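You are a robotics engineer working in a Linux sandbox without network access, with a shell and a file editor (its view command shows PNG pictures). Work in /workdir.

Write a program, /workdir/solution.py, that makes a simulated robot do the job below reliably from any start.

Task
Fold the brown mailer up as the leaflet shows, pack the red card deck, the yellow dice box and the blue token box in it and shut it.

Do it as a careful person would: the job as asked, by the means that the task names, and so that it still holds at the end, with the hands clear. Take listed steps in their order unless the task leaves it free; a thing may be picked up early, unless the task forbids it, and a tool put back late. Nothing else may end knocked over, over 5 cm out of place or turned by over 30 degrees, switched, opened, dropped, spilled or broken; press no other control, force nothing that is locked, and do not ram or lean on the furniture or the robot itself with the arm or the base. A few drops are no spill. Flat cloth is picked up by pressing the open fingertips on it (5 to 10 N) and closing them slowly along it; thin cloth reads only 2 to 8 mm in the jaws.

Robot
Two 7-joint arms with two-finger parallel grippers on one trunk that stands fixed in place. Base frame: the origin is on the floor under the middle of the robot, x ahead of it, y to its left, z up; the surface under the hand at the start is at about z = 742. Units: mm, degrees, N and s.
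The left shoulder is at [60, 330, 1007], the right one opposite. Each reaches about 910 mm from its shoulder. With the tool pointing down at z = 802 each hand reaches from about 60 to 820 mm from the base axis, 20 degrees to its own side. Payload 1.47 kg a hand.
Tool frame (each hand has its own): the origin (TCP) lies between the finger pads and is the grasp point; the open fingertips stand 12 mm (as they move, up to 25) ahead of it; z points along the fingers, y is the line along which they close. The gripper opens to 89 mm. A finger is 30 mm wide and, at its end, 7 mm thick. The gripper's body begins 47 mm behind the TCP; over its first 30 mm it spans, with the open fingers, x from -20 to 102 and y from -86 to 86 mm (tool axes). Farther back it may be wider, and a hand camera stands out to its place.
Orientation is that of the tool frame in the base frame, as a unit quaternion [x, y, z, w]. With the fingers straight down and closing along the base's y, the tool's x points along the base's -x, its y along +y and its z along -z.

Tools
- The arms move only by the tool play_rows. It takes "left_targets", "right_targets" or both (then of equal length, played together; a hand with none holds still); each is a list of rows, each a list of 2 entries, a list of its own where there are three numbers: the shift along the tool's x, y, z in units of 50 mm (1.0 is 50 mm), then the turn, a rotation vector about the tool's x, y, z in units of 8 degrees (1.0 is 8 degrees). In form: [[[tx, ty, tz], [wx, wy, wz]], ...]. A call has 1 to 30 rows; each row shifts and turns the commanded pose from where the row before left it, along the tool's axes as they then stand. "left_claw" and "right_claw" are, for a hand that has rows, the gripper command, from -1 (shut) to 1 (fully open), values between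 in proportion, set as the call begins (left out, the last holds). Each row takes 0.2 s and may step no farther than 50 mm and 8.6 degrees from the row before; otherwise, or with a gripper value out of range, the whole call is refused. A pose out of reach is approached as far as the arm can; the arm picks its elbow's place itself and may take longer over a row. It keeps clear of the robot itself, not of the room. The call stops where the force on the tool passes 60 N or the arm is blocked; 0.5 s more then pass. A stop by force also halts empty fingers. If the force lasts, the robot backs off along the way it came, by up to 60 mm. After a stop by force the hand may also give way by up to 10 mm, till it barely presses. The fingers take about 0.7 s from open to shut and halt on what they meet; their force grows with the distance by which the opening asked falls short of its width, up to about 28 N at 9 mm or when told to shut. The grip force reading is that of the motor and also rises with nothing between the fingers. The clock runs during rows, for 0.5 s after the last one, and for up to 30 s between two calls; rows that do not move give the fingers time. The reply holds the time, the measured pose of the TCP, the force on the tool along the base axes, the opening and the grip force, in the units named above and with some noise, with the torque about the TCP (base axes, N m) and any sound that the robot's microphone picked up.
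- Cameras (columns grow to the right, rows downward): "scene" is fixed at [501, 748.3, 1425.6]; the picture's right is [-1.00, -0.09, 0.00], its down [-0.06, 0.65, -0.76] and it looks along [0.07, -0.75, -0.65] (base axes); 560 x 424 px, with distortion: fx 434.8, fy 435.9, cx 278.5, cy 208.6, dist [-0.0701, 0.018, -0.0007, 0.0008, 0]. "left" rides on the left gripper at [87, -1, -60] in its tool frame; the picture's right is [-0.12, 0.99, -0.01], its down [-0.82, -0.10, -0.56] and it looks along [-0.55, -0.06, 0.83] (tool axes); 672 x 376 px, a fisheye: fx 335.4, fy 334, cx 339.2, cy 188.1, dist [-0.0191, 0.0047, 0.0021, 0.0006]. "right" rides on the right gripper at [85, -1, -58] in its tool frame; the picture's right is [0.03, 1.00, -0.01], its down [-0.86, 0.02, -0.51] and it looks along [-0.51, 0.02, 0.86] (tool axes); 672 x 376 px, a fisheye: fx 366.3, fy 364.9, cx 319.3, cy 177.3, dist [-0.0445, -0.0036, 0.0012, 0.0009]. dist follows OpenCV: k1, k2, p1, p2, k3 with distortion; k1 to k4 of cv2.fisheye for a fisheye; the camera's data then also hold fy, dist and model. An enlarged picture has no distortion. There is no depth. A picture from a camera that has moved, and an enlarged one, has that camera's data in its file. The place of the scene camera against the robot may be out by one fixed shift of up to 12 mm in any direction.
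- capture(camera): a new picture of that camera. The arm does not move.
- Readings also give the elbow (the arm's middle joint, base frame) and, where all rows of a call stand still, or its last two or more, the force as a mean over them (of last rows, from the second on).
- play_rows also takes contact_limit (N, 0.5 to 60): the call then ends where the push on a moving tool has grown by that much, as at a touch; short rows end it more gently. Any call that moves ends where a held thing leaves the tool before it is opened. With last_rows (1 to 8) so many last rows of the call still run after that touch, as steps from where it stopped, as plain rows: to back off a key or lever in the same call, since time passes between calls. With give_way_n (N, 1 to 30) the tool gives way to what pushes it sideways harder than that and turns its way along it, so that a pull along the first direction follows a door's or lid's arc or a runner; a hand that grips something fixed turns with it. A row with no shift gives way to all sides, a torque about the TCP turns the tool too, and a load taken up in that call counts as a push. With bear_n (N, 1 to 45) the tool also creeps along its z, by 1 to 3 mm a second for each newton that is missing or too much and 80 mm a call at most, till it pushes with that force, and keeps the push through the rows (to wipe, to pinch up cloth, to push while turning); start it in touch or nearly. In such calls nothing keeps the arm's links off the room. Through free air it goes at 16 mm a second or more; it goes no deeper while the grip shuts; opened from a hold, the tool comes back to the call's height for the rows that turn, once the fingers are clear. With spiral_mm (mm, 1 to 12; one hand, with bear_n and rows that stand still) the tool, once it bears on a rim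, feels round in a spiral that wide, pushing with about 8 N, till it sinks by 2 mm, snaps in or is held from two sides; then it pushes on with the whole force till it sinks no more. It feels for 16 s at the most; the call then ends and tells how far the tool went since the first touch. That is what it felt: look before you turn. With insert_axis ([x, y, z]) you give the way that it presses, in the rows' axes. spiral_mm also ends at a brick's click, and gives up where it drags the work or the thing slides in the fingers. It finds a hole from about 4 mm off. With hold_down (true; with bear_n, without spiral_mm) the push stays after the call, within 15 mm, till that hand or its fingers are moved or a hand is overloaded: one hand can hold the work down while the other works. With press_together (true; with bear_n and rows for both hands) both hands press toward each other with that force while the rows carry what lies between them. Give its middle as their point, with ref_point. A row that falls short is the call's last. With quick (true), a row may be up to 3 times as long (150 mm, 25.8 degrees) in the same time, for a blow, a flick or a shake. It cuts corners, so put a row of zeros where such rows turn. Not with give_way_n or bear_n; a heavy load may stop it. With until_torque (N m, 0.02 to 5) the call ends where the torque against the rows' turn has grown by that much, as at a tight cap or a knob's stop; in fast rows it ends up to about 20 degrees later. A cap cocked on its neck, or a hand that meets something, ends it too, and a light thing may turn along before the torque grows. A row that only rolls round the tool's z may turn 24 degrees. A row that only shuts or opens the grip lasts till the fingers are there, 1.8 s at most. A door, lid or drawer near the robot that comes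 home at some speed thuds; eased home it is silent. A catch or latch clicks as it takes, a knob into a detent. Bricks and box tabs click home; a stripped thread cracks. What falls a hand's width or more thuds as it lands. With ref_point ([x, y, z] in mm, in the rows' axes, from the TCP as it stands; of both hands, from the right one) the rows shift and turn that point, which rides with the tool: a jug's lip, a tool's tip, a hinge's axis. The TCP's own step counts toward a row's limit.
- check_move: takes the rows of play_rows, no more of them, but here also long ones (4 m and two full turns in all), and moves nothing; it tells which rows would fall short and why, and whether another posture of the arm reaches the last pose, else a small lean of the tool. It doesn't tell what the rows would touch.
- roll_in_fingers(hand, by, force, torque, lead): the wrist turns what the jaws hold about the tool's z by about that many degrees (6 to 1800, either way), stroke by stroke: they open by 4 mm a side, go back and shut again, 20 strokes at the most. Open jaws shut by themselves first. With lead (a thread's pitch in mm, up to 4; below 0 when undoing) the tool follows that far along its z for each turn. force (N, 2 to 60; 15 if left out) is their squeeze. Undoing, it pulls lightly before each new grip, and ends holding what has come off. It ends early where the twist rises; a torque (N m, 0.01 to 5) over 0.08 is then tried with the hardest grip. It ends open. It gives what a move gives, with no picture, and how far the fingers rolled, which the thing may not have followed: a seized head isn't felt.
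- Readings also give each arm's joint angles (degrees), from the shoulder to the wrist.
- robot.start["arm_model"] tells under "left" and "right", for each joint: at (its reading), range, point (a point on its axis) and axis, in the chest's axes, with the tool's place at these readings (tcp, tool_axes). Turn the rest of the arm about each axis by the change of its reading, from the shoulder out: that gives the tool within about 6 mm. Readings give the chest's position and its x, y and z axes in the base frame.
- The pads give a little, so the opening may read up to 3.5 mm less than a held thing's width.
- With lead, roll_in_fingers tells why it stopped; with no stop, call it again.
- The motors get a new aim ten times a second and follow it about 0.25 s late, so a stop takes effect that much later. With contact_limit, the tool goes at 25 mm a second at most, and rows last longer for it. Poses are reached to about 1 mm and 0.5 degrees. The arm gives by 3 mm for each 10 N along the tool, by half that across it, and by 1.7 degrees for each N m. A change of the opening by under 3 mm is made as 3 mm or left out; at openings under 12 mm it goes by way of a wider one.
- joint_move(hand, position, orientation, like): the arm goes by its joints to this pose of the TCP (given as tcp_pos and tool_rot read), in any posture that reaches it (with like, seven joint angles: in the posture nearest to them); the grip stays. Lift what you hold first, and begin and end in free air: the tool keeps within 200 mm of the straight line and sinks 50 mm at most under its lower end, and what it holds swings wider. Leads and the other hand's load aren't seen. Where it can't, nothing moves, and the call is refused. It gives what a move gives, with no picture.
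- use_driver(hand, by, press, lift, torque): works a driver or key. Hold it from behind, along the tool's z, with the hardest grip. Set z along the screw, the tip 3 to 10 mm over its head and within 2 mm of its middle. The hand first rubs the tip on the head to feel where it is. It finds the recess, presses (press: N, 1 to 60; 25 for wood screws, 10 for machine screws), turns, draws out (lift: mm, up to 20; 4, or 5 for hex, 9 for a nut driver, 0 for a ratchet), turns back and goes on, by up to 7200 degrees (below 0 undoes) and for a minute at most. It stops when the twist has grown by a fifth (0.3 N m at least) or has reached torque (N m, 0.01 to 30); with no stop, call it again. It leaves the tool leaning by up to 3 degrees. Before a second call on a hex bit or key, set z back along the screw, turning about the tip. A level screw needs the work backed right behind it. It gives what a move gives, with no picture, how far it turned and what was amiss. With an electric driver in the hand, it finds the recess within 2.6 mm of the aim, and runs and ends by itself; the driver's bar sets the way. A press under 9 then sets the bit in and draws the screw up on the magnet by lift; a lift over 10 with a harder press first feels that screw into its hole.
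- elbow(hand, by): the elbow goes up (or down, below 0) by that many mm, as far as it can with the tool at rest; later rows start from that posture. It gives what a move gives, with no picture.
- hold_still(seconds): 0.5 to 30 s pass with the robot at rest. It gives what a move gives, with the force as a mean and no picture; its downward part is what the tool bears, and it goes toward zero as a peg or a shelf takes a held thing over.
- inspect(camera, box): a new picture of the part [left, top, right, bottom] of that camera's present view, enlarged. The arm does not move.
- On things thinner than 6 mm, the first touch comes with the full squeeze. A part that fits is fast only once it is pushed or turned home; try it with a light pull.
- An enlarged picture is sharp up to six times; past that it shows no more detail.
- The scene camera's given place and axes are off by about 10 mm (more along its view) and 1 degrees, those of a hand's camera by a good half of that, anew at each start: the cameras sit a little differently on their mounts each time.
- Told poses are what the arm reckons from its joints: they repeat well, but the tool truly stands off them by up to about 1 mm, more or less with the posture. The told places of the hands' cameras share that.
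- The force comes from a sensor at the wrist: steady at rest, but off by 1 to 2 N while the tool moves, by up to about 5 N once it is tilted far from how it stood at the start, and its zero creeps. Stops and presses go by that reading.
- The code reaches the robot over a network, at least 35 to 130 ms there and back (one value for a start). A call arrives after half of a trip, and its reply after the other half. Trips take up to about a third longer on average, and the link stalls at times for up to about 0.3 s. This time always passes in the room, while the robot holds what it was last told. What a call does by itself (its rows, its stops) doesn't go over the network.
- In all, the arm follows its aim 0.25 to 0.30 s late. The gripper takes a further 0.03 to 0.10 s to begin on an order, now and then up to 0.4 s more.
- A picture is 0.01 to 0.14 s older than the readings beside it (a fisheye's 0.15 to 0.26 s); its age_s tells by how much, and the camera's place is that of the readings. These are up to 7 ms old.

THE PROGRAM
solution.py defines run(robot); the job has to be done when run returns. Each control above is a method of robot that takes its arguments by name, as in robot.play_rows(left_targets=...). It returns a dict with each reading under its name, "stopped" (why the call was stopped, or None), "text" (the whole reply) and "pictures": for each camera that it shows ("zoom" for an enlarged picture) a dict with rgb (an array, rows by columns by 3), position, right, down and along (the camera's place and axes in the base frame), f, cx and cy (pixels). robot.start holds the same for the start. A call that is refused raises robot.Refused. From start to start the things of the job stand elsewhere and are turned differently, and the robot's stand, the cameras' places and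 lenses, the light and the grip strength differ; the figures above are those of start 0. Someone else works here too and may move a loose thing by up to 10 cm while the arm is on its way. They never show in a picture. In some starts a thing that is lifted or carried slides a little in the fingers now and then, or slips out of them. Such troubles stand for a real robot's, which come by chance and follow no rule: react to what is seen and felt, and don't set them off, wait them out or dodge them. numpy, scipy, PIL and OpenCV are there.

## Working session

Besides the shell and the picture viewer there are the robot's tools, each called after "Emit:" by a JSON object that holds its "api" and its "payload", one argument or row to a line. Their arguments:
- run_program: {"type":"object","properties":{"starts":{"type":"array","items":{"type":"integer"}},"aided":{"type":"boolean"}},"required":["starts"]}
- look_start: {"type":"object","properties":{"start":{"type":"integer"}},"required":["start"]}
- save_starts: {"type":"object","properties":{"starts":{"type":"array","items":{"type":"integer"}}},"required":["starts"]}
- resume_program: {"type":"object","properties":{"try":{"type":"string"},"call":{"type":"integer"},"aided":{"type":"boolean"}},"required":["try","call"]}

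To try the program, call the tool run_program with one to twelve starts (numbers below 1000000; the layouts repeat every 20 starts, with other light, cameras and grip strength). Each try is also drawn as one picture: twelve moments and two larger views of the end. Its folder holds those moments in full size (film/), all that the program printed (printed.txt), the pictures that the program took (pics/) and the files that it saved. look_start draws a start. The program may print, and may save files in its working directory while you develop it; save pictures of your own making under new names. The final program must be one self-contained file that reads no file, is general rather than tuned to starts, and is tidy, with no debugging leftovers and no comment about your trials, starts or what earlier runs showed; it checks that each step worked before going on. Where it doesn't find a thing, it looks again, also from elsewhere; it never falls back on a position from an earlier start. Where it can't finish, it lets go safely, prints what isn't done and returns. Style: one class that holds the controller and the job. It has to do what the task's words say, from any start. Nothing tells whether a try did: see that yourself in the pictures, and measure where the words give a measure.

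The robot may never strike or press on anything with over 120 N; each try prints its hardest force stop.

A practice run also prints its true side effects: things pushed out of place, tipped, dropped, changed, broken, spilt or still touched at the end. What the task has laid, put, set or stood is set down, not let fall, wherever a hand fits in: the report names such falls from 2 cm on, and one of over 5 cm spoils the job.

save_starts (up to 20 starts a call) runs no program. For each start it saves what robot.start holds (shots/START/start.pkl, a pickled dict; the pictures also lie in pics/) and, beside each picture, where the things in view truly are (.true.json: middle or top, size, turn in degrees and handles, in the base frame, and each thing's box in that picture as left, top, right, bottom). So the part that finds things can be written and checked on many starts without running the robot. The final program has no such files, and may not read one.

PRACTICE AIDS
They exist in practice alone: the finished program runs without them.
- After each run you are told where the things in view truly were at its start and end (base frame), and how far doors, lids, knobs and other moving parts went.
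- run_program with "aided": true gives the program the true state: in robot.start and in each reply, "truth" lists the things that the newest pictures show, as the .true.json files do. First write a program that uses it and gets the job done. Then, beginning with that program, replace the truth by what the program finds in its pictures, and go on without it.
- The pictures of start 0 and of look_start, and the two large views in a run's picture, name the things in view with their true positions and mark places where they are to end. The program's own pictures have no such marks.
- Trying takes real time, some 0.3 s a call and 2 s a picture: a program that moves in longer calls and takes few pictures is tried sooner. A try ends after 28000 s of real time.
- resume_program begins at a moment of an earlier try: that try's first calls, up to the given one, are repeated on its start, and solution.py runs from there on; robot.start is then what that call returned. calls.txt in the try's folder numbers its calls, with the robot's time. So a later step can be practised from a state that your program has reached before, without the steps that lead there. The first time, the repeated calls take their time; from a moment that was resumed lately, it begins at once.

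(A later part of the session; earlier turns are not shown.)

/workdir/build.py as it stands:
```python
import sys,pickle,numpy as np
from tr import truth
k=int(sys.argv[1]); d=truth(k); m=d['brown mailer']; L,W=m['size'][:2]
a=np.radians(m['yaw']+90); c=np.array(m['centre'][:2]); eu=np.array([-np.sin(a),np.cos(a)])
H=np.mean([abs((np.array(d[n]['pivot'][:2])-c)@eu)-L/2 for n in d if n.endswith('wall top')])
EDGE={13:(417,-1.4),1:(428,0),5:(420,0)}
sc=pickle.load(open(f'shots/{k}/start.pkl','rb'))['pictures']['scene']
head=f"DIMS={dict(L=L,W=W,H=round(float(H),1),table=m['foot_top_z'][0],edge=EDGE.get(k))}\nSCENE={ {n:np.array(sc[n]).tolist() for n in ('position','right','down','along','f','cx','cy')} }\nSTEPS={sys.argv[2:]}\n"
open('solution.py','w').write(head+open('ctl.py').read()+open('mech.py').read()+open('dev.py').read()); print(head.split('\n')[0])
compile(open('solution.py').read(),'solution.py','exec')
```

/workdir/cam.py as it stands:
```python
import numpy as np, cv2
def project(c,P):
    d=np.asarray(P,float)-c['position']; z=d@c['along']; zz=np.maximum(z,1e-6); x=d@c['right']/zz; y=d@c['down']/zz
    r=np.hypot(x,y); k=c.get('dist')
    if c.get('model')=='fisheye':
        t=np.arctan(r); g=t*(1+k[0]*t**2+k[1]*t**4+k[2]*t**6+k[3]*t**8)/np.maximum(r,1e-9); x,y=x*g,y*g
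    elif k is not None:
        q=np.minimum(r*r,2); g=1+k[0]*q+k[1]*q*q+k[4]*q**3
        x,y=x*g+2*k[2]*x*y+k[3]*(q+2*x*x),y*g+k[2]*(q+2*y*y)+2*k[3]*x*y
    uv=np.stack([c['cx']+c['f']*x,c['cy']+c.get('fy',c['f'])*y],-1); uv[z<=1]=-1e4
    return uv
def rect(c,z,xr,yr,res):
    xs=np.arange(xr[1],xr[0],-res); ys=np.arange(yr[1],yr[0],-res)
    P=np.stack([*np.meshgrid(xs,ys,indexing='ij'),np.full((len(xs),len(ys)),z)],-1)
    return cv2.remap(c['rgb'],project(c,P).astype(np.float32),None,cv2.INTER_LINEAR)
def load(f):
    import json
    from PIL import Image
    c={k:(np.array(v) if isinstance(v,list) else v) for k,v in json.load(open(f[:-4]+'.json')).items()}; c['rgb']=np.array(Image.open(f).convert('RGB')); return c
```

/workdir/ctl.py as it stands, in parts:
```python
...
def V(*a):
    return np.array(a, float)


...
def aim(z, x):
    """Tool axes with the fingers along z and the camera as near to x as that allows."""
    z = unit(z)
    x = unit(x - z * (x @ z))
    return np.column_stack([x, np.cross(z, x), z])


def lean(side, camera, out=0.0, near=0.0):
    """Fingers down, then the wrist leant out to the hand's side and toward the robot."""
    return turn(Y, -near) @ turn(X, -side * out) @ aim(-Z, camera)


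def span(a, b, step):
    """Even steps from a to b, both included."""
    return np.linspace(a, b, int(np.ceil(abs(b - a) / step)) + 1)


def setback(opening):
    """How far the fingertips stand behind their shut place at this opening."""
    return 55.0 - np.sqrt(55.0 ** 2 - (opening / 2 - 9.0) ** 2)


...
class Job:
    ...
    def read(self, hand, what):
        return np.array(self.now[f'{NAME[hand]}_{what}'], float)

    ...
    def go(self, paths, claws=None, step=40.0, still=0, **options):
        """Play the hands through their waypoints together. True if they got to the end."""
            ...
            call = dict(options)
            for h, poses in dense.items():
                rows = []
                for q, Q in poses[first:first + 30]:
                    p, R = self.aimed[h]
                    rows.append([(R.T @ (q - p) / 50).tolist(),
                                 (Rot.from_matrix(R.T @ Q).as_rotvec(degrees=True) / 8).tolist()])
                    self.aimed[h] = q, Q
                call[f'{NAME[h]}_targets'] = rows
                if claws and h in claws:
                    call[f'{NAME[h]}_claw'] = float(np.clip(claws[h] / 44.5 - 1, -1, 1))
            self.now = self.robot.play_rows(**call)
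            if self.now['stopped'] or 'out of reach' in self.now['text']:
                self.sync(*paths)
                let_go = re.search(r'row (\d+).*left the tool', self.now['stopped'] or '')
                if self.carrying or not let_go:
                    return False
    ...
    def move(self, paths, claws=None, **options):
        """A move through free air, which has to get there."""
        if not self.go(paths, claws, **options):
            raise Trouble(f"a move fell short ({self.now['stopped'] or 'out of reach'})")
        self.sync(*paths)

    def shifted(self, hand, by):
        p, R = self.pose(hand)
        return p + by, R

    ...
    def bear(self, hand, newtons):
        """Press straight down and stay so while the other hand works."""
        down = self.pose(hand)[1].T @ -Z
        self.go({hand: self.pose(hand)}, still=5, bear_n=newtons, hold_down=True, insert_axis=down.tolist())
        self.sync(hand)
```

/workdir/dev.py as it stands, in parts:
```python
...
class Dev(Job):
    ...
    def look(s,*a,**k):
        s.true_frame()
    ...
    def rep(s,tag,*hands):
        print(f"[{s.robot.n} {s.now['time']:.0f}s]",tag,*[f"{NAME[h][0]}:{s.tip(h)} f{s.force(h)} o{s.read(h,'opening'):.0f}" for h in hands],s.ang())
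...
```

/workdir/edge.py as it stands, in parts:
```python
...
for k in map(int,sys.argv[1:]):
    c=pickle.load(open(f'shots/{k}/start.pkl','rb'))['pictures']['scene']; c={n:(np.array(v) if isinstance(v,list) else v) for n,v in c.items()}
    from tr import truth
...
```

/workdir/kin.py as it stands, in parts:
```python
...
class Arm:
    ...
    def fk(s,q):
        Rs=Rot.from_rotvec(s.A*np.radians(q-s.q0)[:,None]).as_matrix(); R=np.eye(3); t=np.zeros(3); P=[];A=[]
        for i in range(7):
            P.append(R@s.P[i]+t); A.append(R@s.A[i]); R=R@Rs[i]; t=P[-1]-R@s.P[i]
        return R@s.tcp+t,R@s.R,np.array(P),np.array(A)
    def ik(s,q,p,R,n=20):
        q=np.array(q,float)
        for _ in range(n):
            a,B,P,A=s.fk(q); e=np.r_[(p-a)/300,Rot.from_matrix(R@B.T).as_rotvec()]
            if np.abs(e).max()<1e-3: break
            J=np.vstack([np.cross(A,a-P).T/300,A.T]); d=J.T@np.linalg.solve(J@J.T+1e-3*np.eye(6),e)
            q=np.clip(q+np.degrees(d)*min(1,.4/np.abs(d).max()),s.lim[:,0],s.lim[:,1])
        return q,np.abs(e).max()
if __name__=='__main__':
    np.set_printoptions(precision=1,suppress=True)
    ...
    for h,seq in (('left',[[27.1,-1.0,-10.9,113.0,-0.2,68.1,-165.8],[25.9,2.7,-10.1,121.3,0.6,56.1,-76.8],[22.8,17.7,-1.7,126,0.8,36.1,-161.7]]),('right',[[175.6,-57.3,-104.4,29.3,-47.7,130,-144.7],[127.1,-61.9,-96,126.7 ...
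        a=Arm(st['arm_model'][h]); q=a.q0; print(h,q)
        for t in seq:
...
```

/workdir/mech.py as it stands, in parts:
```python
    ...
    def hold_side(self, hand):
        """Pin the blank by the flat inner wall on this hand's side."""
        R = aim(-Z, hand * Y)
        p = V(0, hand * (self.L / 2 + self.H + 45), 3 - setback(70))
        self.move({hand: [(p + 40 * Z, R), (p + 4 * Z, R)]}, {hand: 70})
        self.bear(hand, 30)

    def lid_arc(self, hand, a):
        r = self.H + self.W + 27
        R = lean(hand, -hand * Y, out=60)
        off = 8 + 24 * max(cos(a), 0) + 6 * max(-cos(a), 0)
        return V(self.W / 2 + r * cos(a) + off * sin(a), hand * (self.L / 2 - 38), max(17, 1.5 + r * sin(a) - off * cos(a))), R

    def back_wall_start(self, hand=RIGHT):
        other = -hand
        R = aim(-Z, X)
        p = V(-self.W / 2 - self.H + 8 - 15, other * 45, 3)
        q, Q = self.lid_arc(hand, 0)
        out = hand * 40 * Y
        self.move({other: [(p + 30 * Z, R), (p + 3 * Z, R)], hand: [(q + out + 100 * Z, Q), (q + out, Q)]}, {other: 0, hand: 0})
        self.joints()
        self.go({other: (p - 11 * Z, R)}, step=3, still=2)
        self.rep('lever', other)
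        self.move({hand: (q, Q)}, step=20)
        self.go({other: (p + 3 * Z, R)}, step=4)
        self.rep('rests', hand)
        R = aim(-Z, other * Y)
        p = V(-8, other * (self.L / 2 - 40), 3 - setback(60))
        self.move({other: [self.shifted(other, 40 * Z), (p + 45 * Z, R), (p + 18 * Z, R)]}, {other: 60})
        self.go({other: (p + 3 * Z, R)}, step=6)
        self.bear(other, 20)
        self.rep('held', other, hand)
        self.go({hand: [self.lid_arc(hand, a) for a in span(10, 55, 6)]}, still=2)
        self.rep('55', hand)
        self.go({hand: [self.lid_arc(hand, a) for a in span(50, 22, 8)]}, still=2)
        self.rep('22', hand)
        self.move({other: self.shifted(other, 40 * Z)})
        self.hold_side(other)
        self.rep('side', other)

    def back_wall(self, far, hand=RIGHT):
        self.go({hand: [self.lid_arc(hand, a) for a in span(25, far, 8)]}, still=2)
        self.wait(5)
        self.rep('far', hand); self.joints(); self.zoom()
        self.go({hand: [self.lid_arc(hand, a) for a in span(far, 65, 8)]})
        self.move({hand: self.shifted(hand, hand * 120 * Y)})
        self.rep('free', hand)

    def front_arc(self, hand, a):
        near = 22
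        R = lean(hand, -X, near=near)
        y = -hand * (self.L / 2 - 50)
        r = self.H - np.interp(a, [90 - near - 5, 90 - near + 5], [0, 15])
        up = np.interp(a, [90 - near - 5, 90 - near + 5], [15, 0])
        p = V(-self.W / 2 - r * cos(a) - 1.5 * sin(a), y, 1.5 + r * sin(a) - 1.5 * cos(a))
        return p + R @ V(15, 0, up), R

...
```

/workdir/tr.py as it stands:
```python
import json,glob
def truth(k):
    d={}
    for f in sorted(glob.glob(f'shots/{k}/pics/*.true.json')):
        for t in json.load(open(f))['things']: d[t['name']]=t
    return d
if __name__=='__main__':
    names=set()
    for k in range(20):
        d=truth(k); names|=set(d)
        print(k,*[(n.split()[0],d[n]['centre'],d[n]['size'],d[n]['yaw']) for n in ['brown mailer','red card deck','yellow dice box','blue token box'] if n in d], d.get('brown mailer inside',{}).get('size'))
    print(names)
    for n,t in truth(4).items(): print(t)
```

View /workdir/v/c.png

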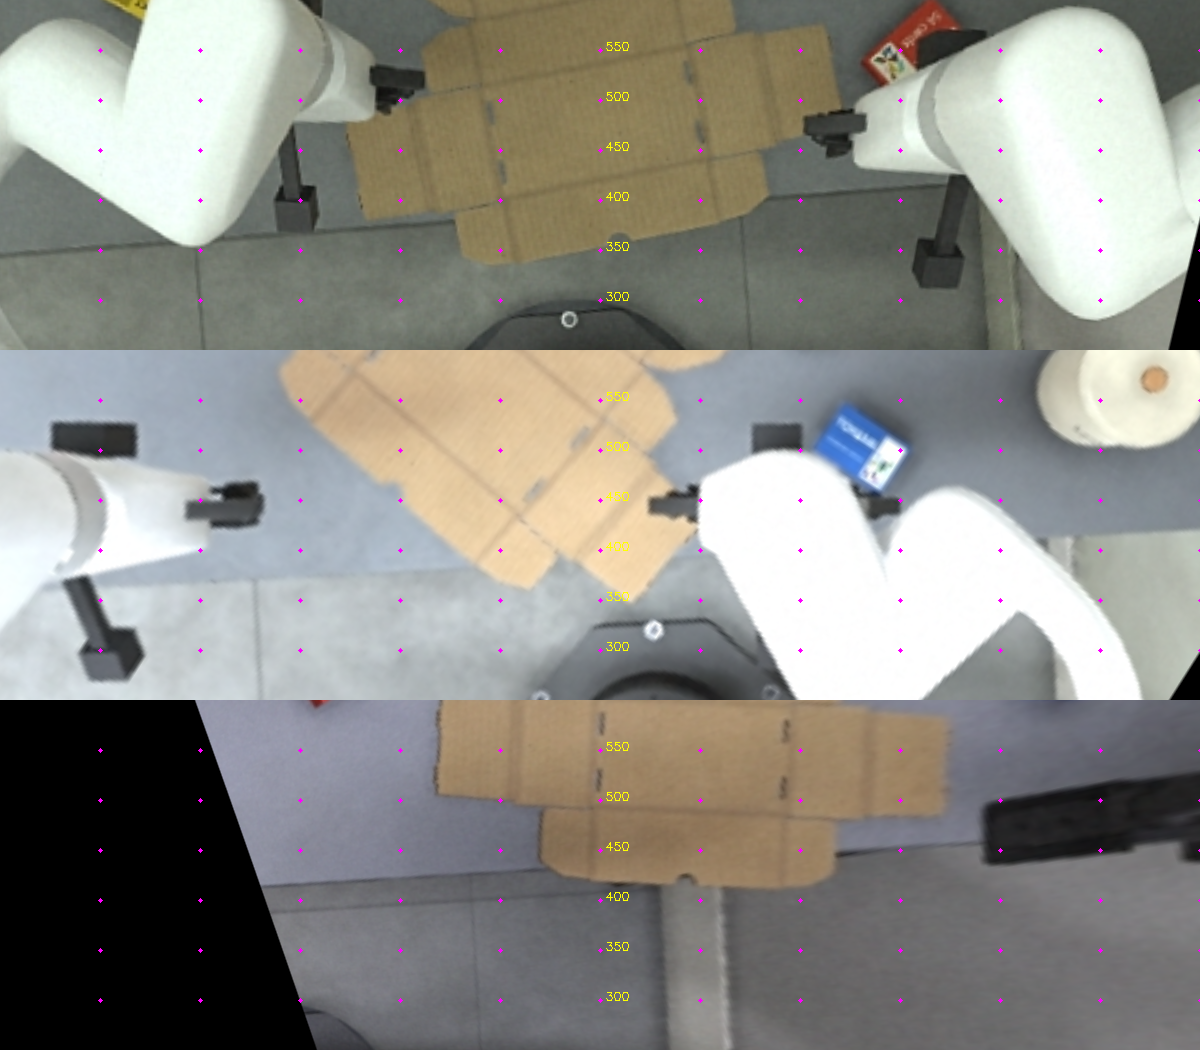

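```bash
cd /workdir && python3 - <<'EOF'
s=open('build.py').read()
s=s.replace("EDGE={13:(417,-1.4),1:(428,0),5:(420,0)}","EDGE={13:(369,4.3),1:(430,2.9),5:(388,3)}")
open('build.py','w').write(s)
s=open('mech.py').read()
a=s.index("        R = aim(-Z, other * Y)\n        p = V(-8"); b=s.index("    def back_wall(self")
s=s[:a]+'''        self.hold_base(other, -25)
        self.rep('held', other, hand)
        self.go({hand: [self.lid_arc(hand, a) for a in span(10, 60, 6)]}, still=2)
        self.rep('60', hand)
        self.go({hand: [self.lid_arc(hand, a) for a in span(50, 12, 8)]}, still=2)
        self.rep('12', hand)
        self.move({hand: [self.shifted(hand, hand * 45 * Y), self.shifted(hand, V(0, hand * 110, 60))]})
        self.hold_base(other, self.W / 2 - 24)

    def hold_base(self, hand, x):
        R = aim(-Z, X)
        p = V(x, hand * 25, 3 - setback(80))
        self.move({hand: [self.shifted(hand, 25 * Z), (p + 25 * Z, R)]}, {hand: 80})
        self.go({hand: (p + 3 * Z, R)}, step=8)
        self.bear(hand, 25)

'''+s[b:]
s=s.replace('''        self.go({hand: [self.lid_arc(hand, a) for a in span(25, far, 8)]}, still=2)
''','''        self.move({-hand: [self.shifted(-hand, 100 * Z), (V(0, -hand * (self.L / 2 + self.H + 45), 100), aim(-Z, -hand * Y))]})
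        self.look()
        self.hold_side(-hand)
        q, Q = self.lid_arc(hand, 10)
        self.move({hand: [(V(0, hand * 200, 150), Q), (q + V(0, hand * 110, 60), Q), (q + hand * 45 * Y, Q), (q, Q)]})
        self.go({hand: [self.lid_arc(hand, a) for a in span(15, far, 8)]}, still=2)
''').replace("near = 22","near = 35").replace("y = -hand * (self.L / 2 - 50)","y = hand * 35")
open('mech.py','w').write(s)
EOF
python3 build.py 13 drag back_wall_start "front_wall(150)" "back_wall(150)"
```

```text
DIMS={'L': 216.0, 'W': 115.0, 'H': 66.9, 'table': 734.0, 'edge': (369, 4.3)}
```

Emit:
{"api": "resume_program", "payload": {
  "try": "016_start13",
  "call": 2,
  "aided": true
}}

```text
start 13: the program ran to its end; ended at 49 s after 21 calls; force stops 0; side effects: order is still touched; picture: runs/018_start13/film.png
truly, at the start (base frame, mm): brown mailer middle [457.0, 5.0, 735.0], turned -78.0 degrees; red card deck middle [532.0, -316.0, 742.0], turned 134.0 degrees; brown mailer inside top [461.0, 6.0, 737.0], turned -78.0 degrees; yellow dice box middle [571.0, 452.0, 742.0], turned 62.0 degrees; blue token box middle [725.0, -213.0, 742.0], turned 17.0 degrees; brown mailer left inner wall middle [412.0, 214.0, 735.0], turned to 0.0 degrees (shut 90.0, open 0.0); brown mailer left wall top middle [420.0, 179.0, 735.0], turned to 0.0 degrees (shut 90.0, open 0.0); brown mailer left outer wall middle [427.0, 143.0, 735.0], turned to -0.0 degrees (shut 90.0, open 0.0); brown mailer left back ear middle [517.0, 151.0, 735.0], turned to 0.0 degrees (shut 90.0, open 0.0); brown mailer left front ear middle [342.0, 113.0, 735.0], turned to -0.0 degrees (shut 90.0, open 0.0); brown mailer right front ear middle [397.0, -141.0, 735.0],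 turned to -0.0 degrees (shut 90.0, open 0.0); brown mailer right inner wall middle [502.0, -205.0, 735.0], turned to 0.0 degrees (shut 90.0, open 0.0); brown mailer right wall top middle [494.0, -170.0, 735.0], turned to 0.0 degrees (shut 90.0, open 0.0); brown mailer left lid wing middle [608.0, 161.0, 735.0], turned to 0.0 degrees (shut 90.0, open 0.0); brown mailer right outer wall middle [487.0, -134.0, 735.0], turned to -0.0 degrees (shut 90.0, open 0.0); brown mailer back wall middle [546.0, 24.0, 735.0], turned to -0.0 degrees (shut 90.0, open 0.0)
truly, at the end (base frame, mm): brown mailer middle [446.0, 2.0, 735.0], turned -81.0 degrees; red card deck middle [532.0, -316.0, 742.0], turned 134.0 degrees; brown mailer inside top [450.0, 3.0, 737.0], turned -81.0 degrees; yellow dice box middle [571.0, 452.0, 742.0], turned 62.0 degrees; blue token box middle [725.0, -213.0, 742.0], turned 17.0 degrees; brown mailer back wall middle [534.0, 16.0, 746.0], turned to 18.1 degrees (shut 90.0, open 0.0); brown mailer front wall middle [356.0, -13.0, 735.0], turned to 0.6 degrees (shut 90.0, open 0.0); brown mailer right front ear middle [379.0, -141.0, 735.0], turned to 0.0 degrees (shut 90.0, open 0.0); brown mailer left back ear middle [512.0, 145.0, 745.0], turned to 0.0 degrees (shut 90.0, open 0.0); brown mailer left outer wall middle [423.0, 142.0, 735.0], turned to 0.0 degrees (shut 90.0, open 0.0); brown mailer lid middle [618.0, 30.0, 773.0], turned to 0.0 degrees (shut 90.0, open 0.0); brown mailer left wall top middle [417.0, 178.0, 735.0], turned to -0.0 degrees (shut 90.0, open 0.0); brown mailer right back ear middle [554.0, -112.0, 745.0], turned to 0.0 degrees (shut 90.0, open 0.0); brown mailer left front ear middle [336.0, 116.0, 735.0], turned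 to 0.0 degrees (shut 90.0, open 0.0); brown mailer left lid wing middle [598.0, 150.0, 773.0], turned to 0.0 degrees (shut 90.0, open 0.0); brown mailer right outer wall middle [469.0, -138.0, 735.0], turned to 0.0 degrees (shut 90.0, open 0.0)
truly, parts that move: brown mailer left inner wall turns from 90 (shut) to 0 (open) degrees: 0 at the start, 0 to 0 on the way, -0 at the end; brown mailer left wall top turns from 90 (shut) to 0 (open) degrees: 0 at the start, 0 to 0 on the way, -0 at the end; brown mailer left outer wall turns from 90 (shut) to 0 (open) degrees: -0 at the start, -0 to -0 on the way, 0 at the end; brown mailer left back ear turns from 90 (shut) to 0 (open) degrees: 0 at the start, 0 to 0 on the way, 0 at the end; brown mailer left front ear turns from 90 (shut) to 0 (open) degrees: -0 at the start, -0 to -0 on the way, 0 at the end; brown mailer right front ear turns from 90 (shut) to 0 (open) degrees: -0 at the start, -0 to -0 on the way, 0 at the end; brown mailer right inner wall turns from 90 (shut) to 0 (open) degrees: 0 at the start, 0 to 0 on the way, 0 at the end; brown mailer right wall top turns from 90 (shut) to 0 (open) degrees: 0 at the start, 0 to 0 on the way, 0 at the end
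== drag after call 0
[3 13s] dragged l:[-11.4   0.8 -11. ] f[ 4.7 -0.7 19.1] o91  M=[-9.6 -2.   1. ] 9.0 t0
   # 4 ['stopped in row 1 (left hand): the held thing left the tool; the commanded pose is now the measured one']
[447.   2. 734.] [438.2   5.2 734. ]
== back_wall_start after call 5
   joints [ 33.1   9.7  16.7 145.   -6.3  25.7  64.3] [   1.5   78.9    6.    39.8   55.4   78.6 -116.6]
[7 22s] lever l:[-131.1   44.3   -7.4] f[0.5 0.1 2.2] o0 FW=-3 M=[-1.   0.2 16. ] 9.0 t10
[9 25s] rests r:[266.  -69.7  16.8] f[ 1.2  1.  -0.2] o0 FW=-1 M=[-2.   0.3 12. ] 9.0 t8
[12 30s] held l:[-24.3  23.7  -8.2] f[-3.3  4.3 19.4] o84 r:[266.  -70.2  16.8] f[ 0.9  0.4 -1.1] o0 BW=8 FW=1 L=6 M=[-1.8  1.3  1. ] 9.0 t0
[13 33s] 60 r:[178.8 -70.8 172.3] f[ 1.8  0.6 -0.1] o0 BW=52 FW=1 L=11 TF=2 M=[-1.8  1.3  1. ] 9.0 t0
[14 35s] 12 r:[268.3 -70.3  17.3] f[0.9 1.  0.1] o0 BW=20 FW=1 TF=1 M=[-1.8  1.3  1. ] 9.0 t0
   # 16 ['stopped in row 2 (left hand): the held thing left the tool; the commanded pose is now the measured one']
== front_wall(150) after call 19
   # 20 ["right hand out of reach, approached as far as the arm can: row 20 (row 20: the arm would meet the robot's body; short by 8.0 mm and 0.0 degrees)"]
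TROUBLE a move fell short (out of reach)
[20 49s] at l:[35.4 23.8 -8.1] f[-5.7  4.8 24.4] o84 r:[-141.9  -35.4  -17.2] f[-0.9  1.3 -1.9] o0 BW=18 FW=1 M=[-1.   0.2  1. ] 9.0 t0
   joints [ 26.2  28.7   9.6 118.1  -9.2  34.   51.4] [  23.2   12.1   31.2  153.9 -110.5   31.6  -30.1]
```

```bash
cd /workdir && python3 - <<'EOF'
s=open('mech.py').read()
s=s.replace("near = 35","near = 25").replace("R = lean(hand, -X, near=near)","R = lean(hand, -X, out=15, near=near)").replace("return p + R @ V(15, 0, up), R","return p + R @ V(15, -hand * 7, up), R")
open('mech.py','w').write(s)
EOF
python3 build.py 13 "front_wall(150)" "back_wall(150)"
```

```text
DIMS={'L': 216.0, 'W': 115.0, 'H': 66.9, 'table': 734.0, 'edge': (369, 4.3)}
```

Emit:
{"api": "resume_program", "payload": {
  "try": "018_start13",
  "call": 21,
  "aided": true
}}

```text
start 13: the program ran to its end; ended at 74 s after 14 calls; force stops 0; side effects: order left inner is still touched; picture: runs/019_start13/film.png
truly, at the start (base frame, mm): brown mailer middle [457.0, 5.0, 735.0], turned -78.0 degrees; red card deck middle [532.0, -316.0, 742.0], turned 134.0 degrees; brown mailer inside top [461.0, 6.0, 737.0], turned -78.0 degrees; yellow dice box middle [571.0, 452.0, 742.0], turned 62.0 degrees; blue token box middle [725.0, -213.0, 742.0], turned 17.0 degrees; brown mailer left inner wall middle [412.0, 214.0, 735.0], turned to 0.0 degrees (shut 90.0, open 0.0); brown mailer left wall top middle [420.0, 179.0, 735.0], turned to 0.0 degrees (shut 90.0, open 0.0); brown mailer left outer wall middle [427.0, 143.0, 735.0], turned to -0.0 degrees (shut 90.0, open 0.0); brown mailer left back ear middle [517.0, 151.0, 735.0], turned to 0.0 degrees (shut 90.0, open 0.0); brown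 mailer left front ear middle [342.0, 113.0, 735.0], turned to -0.0 degrees (shut 90.0, open 0.0); brown mailer right front ear middle [397.0, -141.0, 735.0], turned to -0.0 degrees (shut 90.0, open 0.0); brown mailer right inner wall middle [502.0, -205.0, 735.0], turned to 0.0 degrees (shut 90.0, open 0.0); brown mailer right wall top middle [494.0, -170.0, 735.0], turned to 0.0 degrees (shut 90.0, open 0.0); brown mailer left lid wing middle [608.0, 161.0, 735.0], turned to 0.0 degrees (shut 90.0, open 0.0); brown mailer right outer wall middle [487.0, -134.0, 735.0], turned to -0.0 degrees (shut 90.0, open 0.0); brown mailer back wall middle [546.0, 24.0, 735.0], turned to -0.0 degrees (shut 90.0, open 0.0)
truly, at the end (base frame, mm): brown mailer middle [451.0, 0.0, 735.0], turned -80.0 degrees; red card deck middle [532.0, -316.0, 742.0], turned 134.0 degrees; brown mailer inside top [455.0, 1.0, 737.0], turned -80.0 degrees; yellow dice box middle [571.0, 452.0, 742.0], turned 62.0 degrees; blue token box middle [725.0, -213.0, 742.0], turned 17.0 degrees; brown mailer left inner wall middle [413.0, 211.0, 735.0], turned to 0.1 degrees (shut 90.0, open 0.0); brown mailer left wall top middle [419.0, 176.0, 735.0], turned to -0.1 degrees (shut 90.0, open 0.0); brown mailer left outer wall middle [426.0, 140.0, 735.0], turned to -0.0 degrees (shut 90.0, open 0.0); brown mailer left front ear middle [362.0, 117.0, 766.0], turned to -0.1 degrees (shut 90.0, open 0.0); brown mailer left back ear middle [514.0, 144.0, 745.0], turned to 0.0 degrees (shut 90.0, open 0.0); brown mailer right inner wall middle [488.0, -211.0, 735.0], turned to 0.0 degrees (shut 90.0, open 0.0); brown mailer right wall top middle [482.0, -175.0, 735.0], turned to 0.0 degrees (shut 90.0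, open 0.0); brown mailer right back ear middle [560.0, -113.0, 745.0], turned to 0.0 degrees (shut 90.0, open 0.0); brown mailer right outer wall middle [475.0, -139.0, 735.0], turned to 0.0 degrees (shut 90.0, open 0.0); brown mailer right lid wing middle [643.0, -89.0, 772.0], turned to 0.0 degrees (shut 90.0, open 0.0); brown mailer right front ear middle [408.0, -140.0, 766.0], turned to -0.1 degrees (shut 90.0, open 0.0)
truly, parts that move: brown mailer left inner wall turns from 90 (shut) to 0 (open) degrees: 0 at the start, -0.2 to 0.1 on the way, 0.1 at the end; brown mailer left wall top turns from 90 (shut) to 0 (open) degrees: 0 at the start, -0.3 to 0 on the way, -0.1 at the end; brown mailer left outer wall turns from 90 (shut) to 0 (open) degrees: -0 at the start, -0 to 0.2 on the way, -0 at the end; brown mailer left back ear turns from 90 (shut) to 0 (open) degrees: 0 at the start, 0 to 0 on the way, 0 at the end; brown mailer left front ear turns from 90 (shut) to 0 (open) degrees: -0 at the start, -0.1 to -0 on the way, -0.1 at the end; brown mailer right front ear turns from 90 (shut) to 0 (open) degrees: -0 at the start, -0.1 to -0 on the way, -0.1 at the end; brown mailer right inner wall turns from 90 (shut) to 0 (open) degrees: 0 at the start, 0 to 0 on the way, 0 at the end; brown mailer right wall top turns from 90 (shut) to 0 (open) degrees: 0 at the start, 0 to 0 on the way, 0 at the end
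== front_wall(150) after call 0
   joints [ 26.2  28.7   9.6 118.1  -9.2  34.   51.4] [-112.1  -14.5  163.3  145.9 -170.7    8.3   30.8]
[3 52s] 40 r:[-121.   -26.7   24. ] f[-4.8 -0.8 -3.6] o0 BW=18 FW=34 M=[ 2.8 -1.5  1. ] 10.0 t0
   # 4 ['right hand out of reach, approached as far as the arm can: row 14 (row 14: joint 3, 5 at its end (1 is at the shoulder); short by 8.0 mm and 1.0 degrees)']
[5 62s] far r:[-37.3 -27.1  37.5] f[-2.5  0.8  1.9] o0 BW=18 FW=125 M=[ 3.6 -2.6  1. ] 10.0 t0
   # 7 ['right hand out of reach, approached as far as the arm can: row 1 (row 1: joint 3, 5 at its end (1 is at the shoulder); short by 9.0 mm and 1.0 degrees)']
[8 63s] free r:[-47.8 -28.1  88.8] f[-0.2  0.7 -1.4] o0 BW=18 FW=75 M=[ 3.6 -2.6  1. ] 10.0 t0
== back_wall(150) after call 8
   # 9 ['stopped in row 2 (left hand): the held thing left the tool; the commanded pose is now the measured one']
   # 13 ['right hand out of reach, approached as far as the arm can: row 16 (row 16: joint 1, 6 at its end (1 is at the shoulder); short by 20.0 mm and 0.0 degrees)']
TROUBLE a move fell short (out of reach)
[13 74s] at l:[  1.7 219.5  -5. ] f[-6.8  5.8 30.8] o74 r:[  57.  -194.6  133.9] f[0.6 0.7 0.1] o0  M=[0. 0. 1.] 10.0 t0
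   joints [ 15.8   8.9   1.8 148.7   0.   23.  117.6] [-175.2  -60.   155.2   74.  -107.9  -94.9   39.8]
```

```bash
cd /workdir
python3 - <<'EOF'
import pickle,numpy as np
from kin import *
np.set_printoptions(precision=1,suppress=True)
st=pickle.load(open('/workdir/shots/13/start.pkl','rb'))
print([k for k in st])
a=Arm(st['arm_model']['left']); print(a.lim)
print(a.fk(np.array([0,0,0,90,0,90,0.])))
from cam import *
from PIL import Image
c=st['pictures']['scene']; c={n:(np.array(v) if isinstance(v,list) else v) for n,v in c.items()}
im=rect(c,740,(0,400),(-600,600),1).copy()
for x in range(0,400,50):
    for y in range(-600,600,100): cv2.circle(im,(600-y,400-x),2,(255,0,255),-1)
    cv2.putText(im,str(x),(605,400-x),0,.4,(255,255,0))
Image.fromarray(im).save('v/c.png')
EOF
```

```text
['stopped', 'text', 'time', 'left_tcp_pos', 'left_tool_rot', 'left_contact_force', 'left_wrist_torque', 'left_opening', 'left_grip_force', 'left_joint angles', 'left_elbow', 'right_tcp_pos', 'right_tool_rot', 'right_contact_force', 'right_wrist_torque', 'right_opening', 'right_grip_force', 'right_joint angles', 'right_elbow', 'chest position', 'chest axes', 'pictures', 'arm_model']
[[-175.  175.]
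 [-116.  118.]
 [-175.  175.]
 [  -3.  181.]
 [-175.  175.]
 [ -95.  178.]
 [-175.  175.]]
(array([ 531.1,  330. , 1130.7]), array([[ 1., -0., -0.],
       [-0., -1.,  0.],
       [-0., -0., -1.]]), array([[  60. ,  330. , 1007. ],
       [  60. ,  330. , 1007. ],
       [  60. ,  329.9, 1300. ],
       [ 112.6,  330. , 1300. ],
       [ 455.1,  330. , 1377.4],
       [ 455.1,  330. , 1377.4],
       [ 531.1,  330. , 1280.5]]), array([[ 0.,  0., -1.],
       [-0.,  1.,  0.],
       [-0., -0., -1.],
       [ 0.,  1., -0.],
       [-1.,  0.,  0.],
       [ 0.,  1., -0.],
       [ 0., -0.,  1.]]))
```

View /workdir/v/c.png

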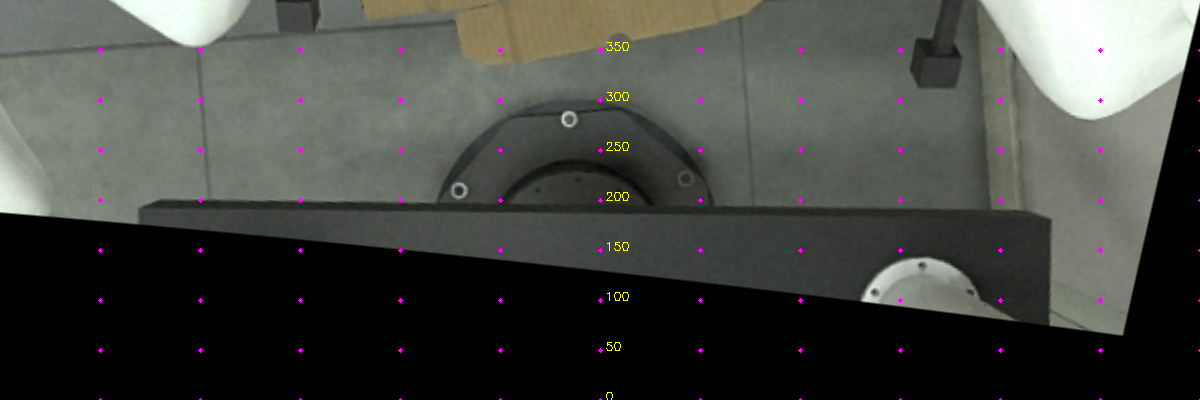

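```bash
cd /workdir && cat > mock.py <<'EOF'
"""Kinematic mock: python3 mock.py  -> margins per step over a grid of work places"""
import numpy as np,pickle,sys
from scipy.spatial.transform import Rotation as Rot
from scipy.spatial import cKDTree
from kin import Arm
np.set_printoptions(precision=0,suppress=True,linewidth=200)
ST=pickle.load(open('/workdir/shots/13/start.pkl','rb'))
ARM={h:Arm(ST['arm_model'][h]) for h in('left','right')}
def seg(a,b,r0,r1=None,d=12):
    a=np.array(a,float);b=np.array(b,float);n=int(np.linalg.norm(b-a)/d)+2; t=np.linspace(0,1,n)[:,None]
    return np.hstack([a+(b-a)*t,r0+((r0 if r1 is None else r1)-r0)*t])
def gripper(g):
    sb=55-np.sqrt(55**2-(g/2-9)**2); t=25-sb; S=[]
    for s in(1,-1):
        for x in(-11,0,11):
            S+=[seg((x,s*(g/2+3.5),t-3.5),(x,s*(g/2+6),t-38),3.5,5,5)]
        for x in(-7,7):
            S+=[seg((x,s*(g/2+10),t-42),(x,s*(g/2+34),t-61),8),seg((x,s*(g/2+34),t-61),(x,s*42,-85),10,12),seg((x,s*(g/2+10),t-45),(x,s*20,-75),8)]
    S+=[seg((0,-25,-67),(0,25,-67),20),seg((0,-15,-110),(0,15,-110),36),seg((0,0,-135),(0,0,-265),42),seg((87,0,-62),(87,0,-62),17),seg((87,0,-62),(35,0,-110),9)]
    return np.vstack(S)
def spheres(h,q,g):
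    p,R,P,A=ARM[h].fk(q); G=gripper(g); G=np.hstack([G[:,:3]@R.T+p,G[:,3:]])
    k=P[4]+A[4]*240*np.sign((P[3]-P[4])@A[4])
    return G,np.vstack([seg(P[3],k,55,45,30),seg(k,P[4],42,45,30),seg(P[4],P[4]+(P[6]-P[4])-R[:,2]*((P[6]-P[4])@R[:,2]),50,45,30)]),P
def gap(A,B): return (np.linalg.norm(A[:,None,:3]-B[None,:,:3],axis=2)-A[:,None,3]-B[None,:,3]).min()
def swivel(h,P):
    u=P[4]-P[1];u/=np.linalg.norm(u); up=np.array([0,0,1.])-u*u[2];up/=np.linalg.norm(up); e=P[3]-P[1]
    return np.degrees(np.arctan2(e@np.cross(up,u)*(1 if h=='left' else -1),e@up))
class Refused(Exception): pass
class Mock:
    Refused=Refused
    def __init__(s,table=740):
        s.q={h:ARM[h].q0.copy() for h in ARM}; s.g={h:89. for h in ARM}; s.t=0; s.n=0; s.log=[]; s.table=table; s.start=s.reply()
        s.cmd={h:ARM[h].fk(s.q[h])[:2] for h in ARM}
    def reply(s):
        r=dict(stopped=None,text='',time=s.t)
        for h in ARM:
            p,R=ARM[h].fk(s.q[h])[:2] if not hasattr(s,'cmd') else s.cmd[h]
            r.update({h+'_tcp_pos':p,h+'_tool_rot':Rot.from_matrix(R).as_quat(),h+'_contact_force':[0,0,0],h+'_opening':s.g[h],h+'_joint angles':s.q[h],h+'_grip_force':0})
        return r
    def check(s,err):
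        S={h:spheres(h,s.q[h],s.g[h]) for h in ARM}; d=dict(arms=gap(np.vstack(S['left'][:2]),np.vstack(S['right'][:2])))
        for h in err:
            q=s.q[h]; a=np.vstack(S[h][:2]); c=h[0].upper(); m=np.minimum(q-ARM[h].lim[:,0],ARM[h].lim[:,1]-q)
            bar=(np.hypot(np.maximum(a[:,0]-162,0),np.maximum(np.abs(a[:,2]-725)-15,0))-a[:,3]).min()
            P=S[h][2]; own=gap(np.vstack([S[h][0],S[h][1][-5:]]),np.vstack([seg(P[0]-[0,0,260],P[0],60,60,40),seg(P[0],P[2],55,50,40)]))
            d.update({c+'err':-err[h]*300,c+'lim':m.min()+m.argmin()*1e-3,c+'J2':abs(q[1]),c+'J4':q[3],c+'J6':min(abs(q[5]),180-q[5]),c+'body':min(bar,own),c+'tab':(a[a[:,3]>9.5,2]-a[a[:,3]>9.5,3]).min()-s.table})
            d[c+'q']=q.copy(); d[c+'sw']=swivel(h,P); d[c+'S']=a
        s.log.append(d)
    def play_rows(s,**k):
        s.n+=1; hs=[h for h in ARM if h+'_targets' in k]
        for h in hs:
            if h+'_claw' in k: s.g[h]=(k[h+'_claw']+1)*44.5
        for i in range(len(k[hs[0]+'_targets'])):
            err={}
            for h in hs:
                t,w=map(np.array,k[h+'_targets'][i]); p,R=s.cmd[h]
                assert np.linalg.norm(t)<=1.0001 and np.linalg.norm(w)*8<=(24 if np.abs(w[:2]).max()<1e-6 else 8.6),(t,w)
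                s.cmd[h]=(p+R@t*50,R@Rot.from_rotvec(w*8,degrees=True).as_matrix()); s.q[h],err[h]=ARM[h].ik(s.q[h],*s.cmd[h])
            s.t+=.2; s.check(err)
        s.t+=.6; return s.reply()
    def joint_move(s,hand,position,orientation,like):
        R=Rot.from_quat(orientation).as_matrix(); s.cmd[hand]=(np.array(position,float),R)
        s.q[hand],e=ARM[hand].ik(np.array(like,float),*s.cmd[hand],n=60); s.t+=4; s.check({hand:e}); return s.reply()
    def hold_still(s,seconds): s.t+=seconds; return s.reply()
def summary(log):
    o=[]
    if not log: return ''
    o.append(f"arms {min(d['arms'] for d in log):4.0f}")
    for c in 'LR':
        l=[d for d in log if c+'q' in d]
        if not l: continue
        w=min(l,key=lambda d:d[c+'lim']); j=np.minimum(w[c+'q']-ARM['left'].lim[:,0],ARM['left'].lim[:,1]-w[c+'q']).argmin()+1
        o.append(f"|{c} "+' '.join(f"{k}{min(d[c+k] for d in l):4.0f}" for k in('err','J2','J4','J6','body','tab','lim'))+f"(J{j}) sw{min(d[c+'sw'] for d in l):3.0f}..{max(d[c+'sw'] for d in l):3.0f}")
    return ' '.join(o)
def make(x,y,a,L=200,W=115,H=70,table=740):
    g={}; exec(open('ctl.py').read()+open('mech.py').read(),g)
    class M(g['Job']):
        def setup(s): s.L,s.W,s.H,s.table=L,W,H,table; s.origin=np.array([x,y,table*1.]); s.axes=g['turn'](g['Z'],a); s.angle={}; s.mock=True
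        def look(s,*a,**k): pass
        def rep(s,*a): pass
        def zoom(s,*a,**k): pass
        def joints(s): pass
    return M(Mock(table)),g
if __name__=='__main__':
    places=eval(sys.argv[1]) if sys.argv[1]!='-' else [(425,0,0),(440,60,15),(440,-60,-15),(480,0,0),(545,0,14),(545,0,-14)]
    out={}
    for pl in places:
        s,g=make(*pl)
        for i,st in enumerate(sys.argv[2:]):
            s.robot.log=[]; t=s.robot.t; exec(st if st.startswith('s.') else 's.'+st+('' if '(' in st else '()'),g,{'s':s}); out.setdefault((i,st),[]).append(f"{str(pl):16s}{s.robot.t-t:3.0f}s "+summary(s.robot.log))
    for k,v in out.items():
        if k[1]!='ready' and not k[1].startswith('s.'): print(k[1]); print('\n'.join(v))
EOF
python3 - <<'EOF'
from mock import *
a=ARM['left']; R=np.diag([1.,-1,-1])
for pos in ([450,220,1000],[480,100,800]):
  q=np.array([15,10,0,110,0,70,15.])
  for j1 in range(15,-100,-12):
    best=None
    for it in range(60):
        q[0]=j1; q,e=a.ik(q,np.array(pos),R)
    P=a.fk(q)[2]; print(q,swivel('left',P).round(),P[3])
  q=np.array([-40,50,90,110,-50,70,15.])
  for j2 in (30,40,50,60,70,80):
    for it in range(60):
        q[1]=j2; q,e=a.ik(q,np.array(pos),R)
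    P=a.fk(q)[2]; print('  ',q,swivel('left',P).round(),P[3])
EOF
```

```text
[ 15. -13.   1. 126.   0.  68.  16.] -0.0 [  43.  334. 1304.]
[  3. -14.  12. 126.   3.  68.  13.] -3.0 [  40.  320. 1304.]
[ -9. -15.  22. 126.   6.  68.  11.] -7.0 [  36.  306. 1303.]
[-21. -16.  33. 125.  10.  69.   8.] -11.0 [  33.  289. 1301.]
[-33. -19.  43. 125.  14.  70.   4.] -16.0 [  29.  267. 1296.]
[-45. -24.  53. 125.  20.  71.  -1.] -24.0 [  26.  236. 1288.]
[-57. -32.  60. 124.  29.  75.  -9.] -35.0 [  25.  192. 1268.]
[-69. -46.  64. 123.  41.  84. -19.] -53.0 [  34.  130. 1226.]
[-81. -65.  63. 120.  55.  99. -30.] -77.0 [  66.   69. 1151.]
[-93. -84.  56. 118.  66. 117. -39.] -101.0 [ 118.   44. 1066.]
   [-94.  30. 121. 124. -26.  74.  38.] 32.0 [  96.  456. 1274.]
   [-84.  40. 117. 123. -36.  80.  46.] 45.0 [ 124.  495. 1247.]
   [-77.  50. 115. 122. -44.  86.  53.] 57.0 [ 153.  524. 1213.]
   [-71.  60. 116. 121. -51.  94.  59.] 70.0 [ 184.  543. 1174.]
   [-65.  70. 119. 120. -58. 103.  64.] 82.0 [ 215.  552. 1131.]
   [-58.  80. 122. 119. -64. 112.  69.] 96.0 [ 246.  549. 1086.]
[ 15.  17.  14. 126.  -7.  37.  33.] 4.0 [ 187.  283. 1272.]
[  3.  18.  26. 126. -13.  38.  38.] 8.0 [ 196.  300. 1270.]
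[ -9.  21.  38. 126. -21.  39.  43.] 13.0 [ 207.  320. 1265.]
[-21.  26.  51. 125. -30.  42.  50.] 20.0 [ 223.  349. 1256.]
[-33.  37.  65. 123. -45.  49.  60.] 33.0 [ 248.  395. 1229.]
[-42.  62.  82. 121. -69.  70.  73.] 62.0 [ 290.  468. 1136.]
[-43.  76.  89. 120. -78.  82.  76.] 77.0 [ 303.  486. 1078.]
[-43.  74.  88. 120. -77.  80.  75.] 74.0 [ 302.  484. 1088.]
[-40.  51.  76. 121. -60.  61.  69.] 50.0 [ 274.  443. 1180.]
[-40.  52.  77. 121. -61.  62.  69.] 51.0 [ 276.  446. 1176.]
   [-27.  30.  57. 124. -37.  45.  55.] 25.0 [ 233.  368. 1247.]
   [-35.  40.  68. 123. -49.  52.  63.] 37.0 [ 255.  407. 1219.]
   [-39.  50.  75. 122. -59.  60.  68.] 48.0 [ 272.  439. 1185.]
   [-42.  60.  81. 121. -67.  68.  72.] 59.0 [ 287.  463. 1146.]
   [-43.  70.  86. 120. -74.  77.  75.] 70.0 [ 298.  480. 1104.]
   [-43.  80.  91. 120. -81.  86.  76.] 81.0 [ 307.  489. 1059.]
```

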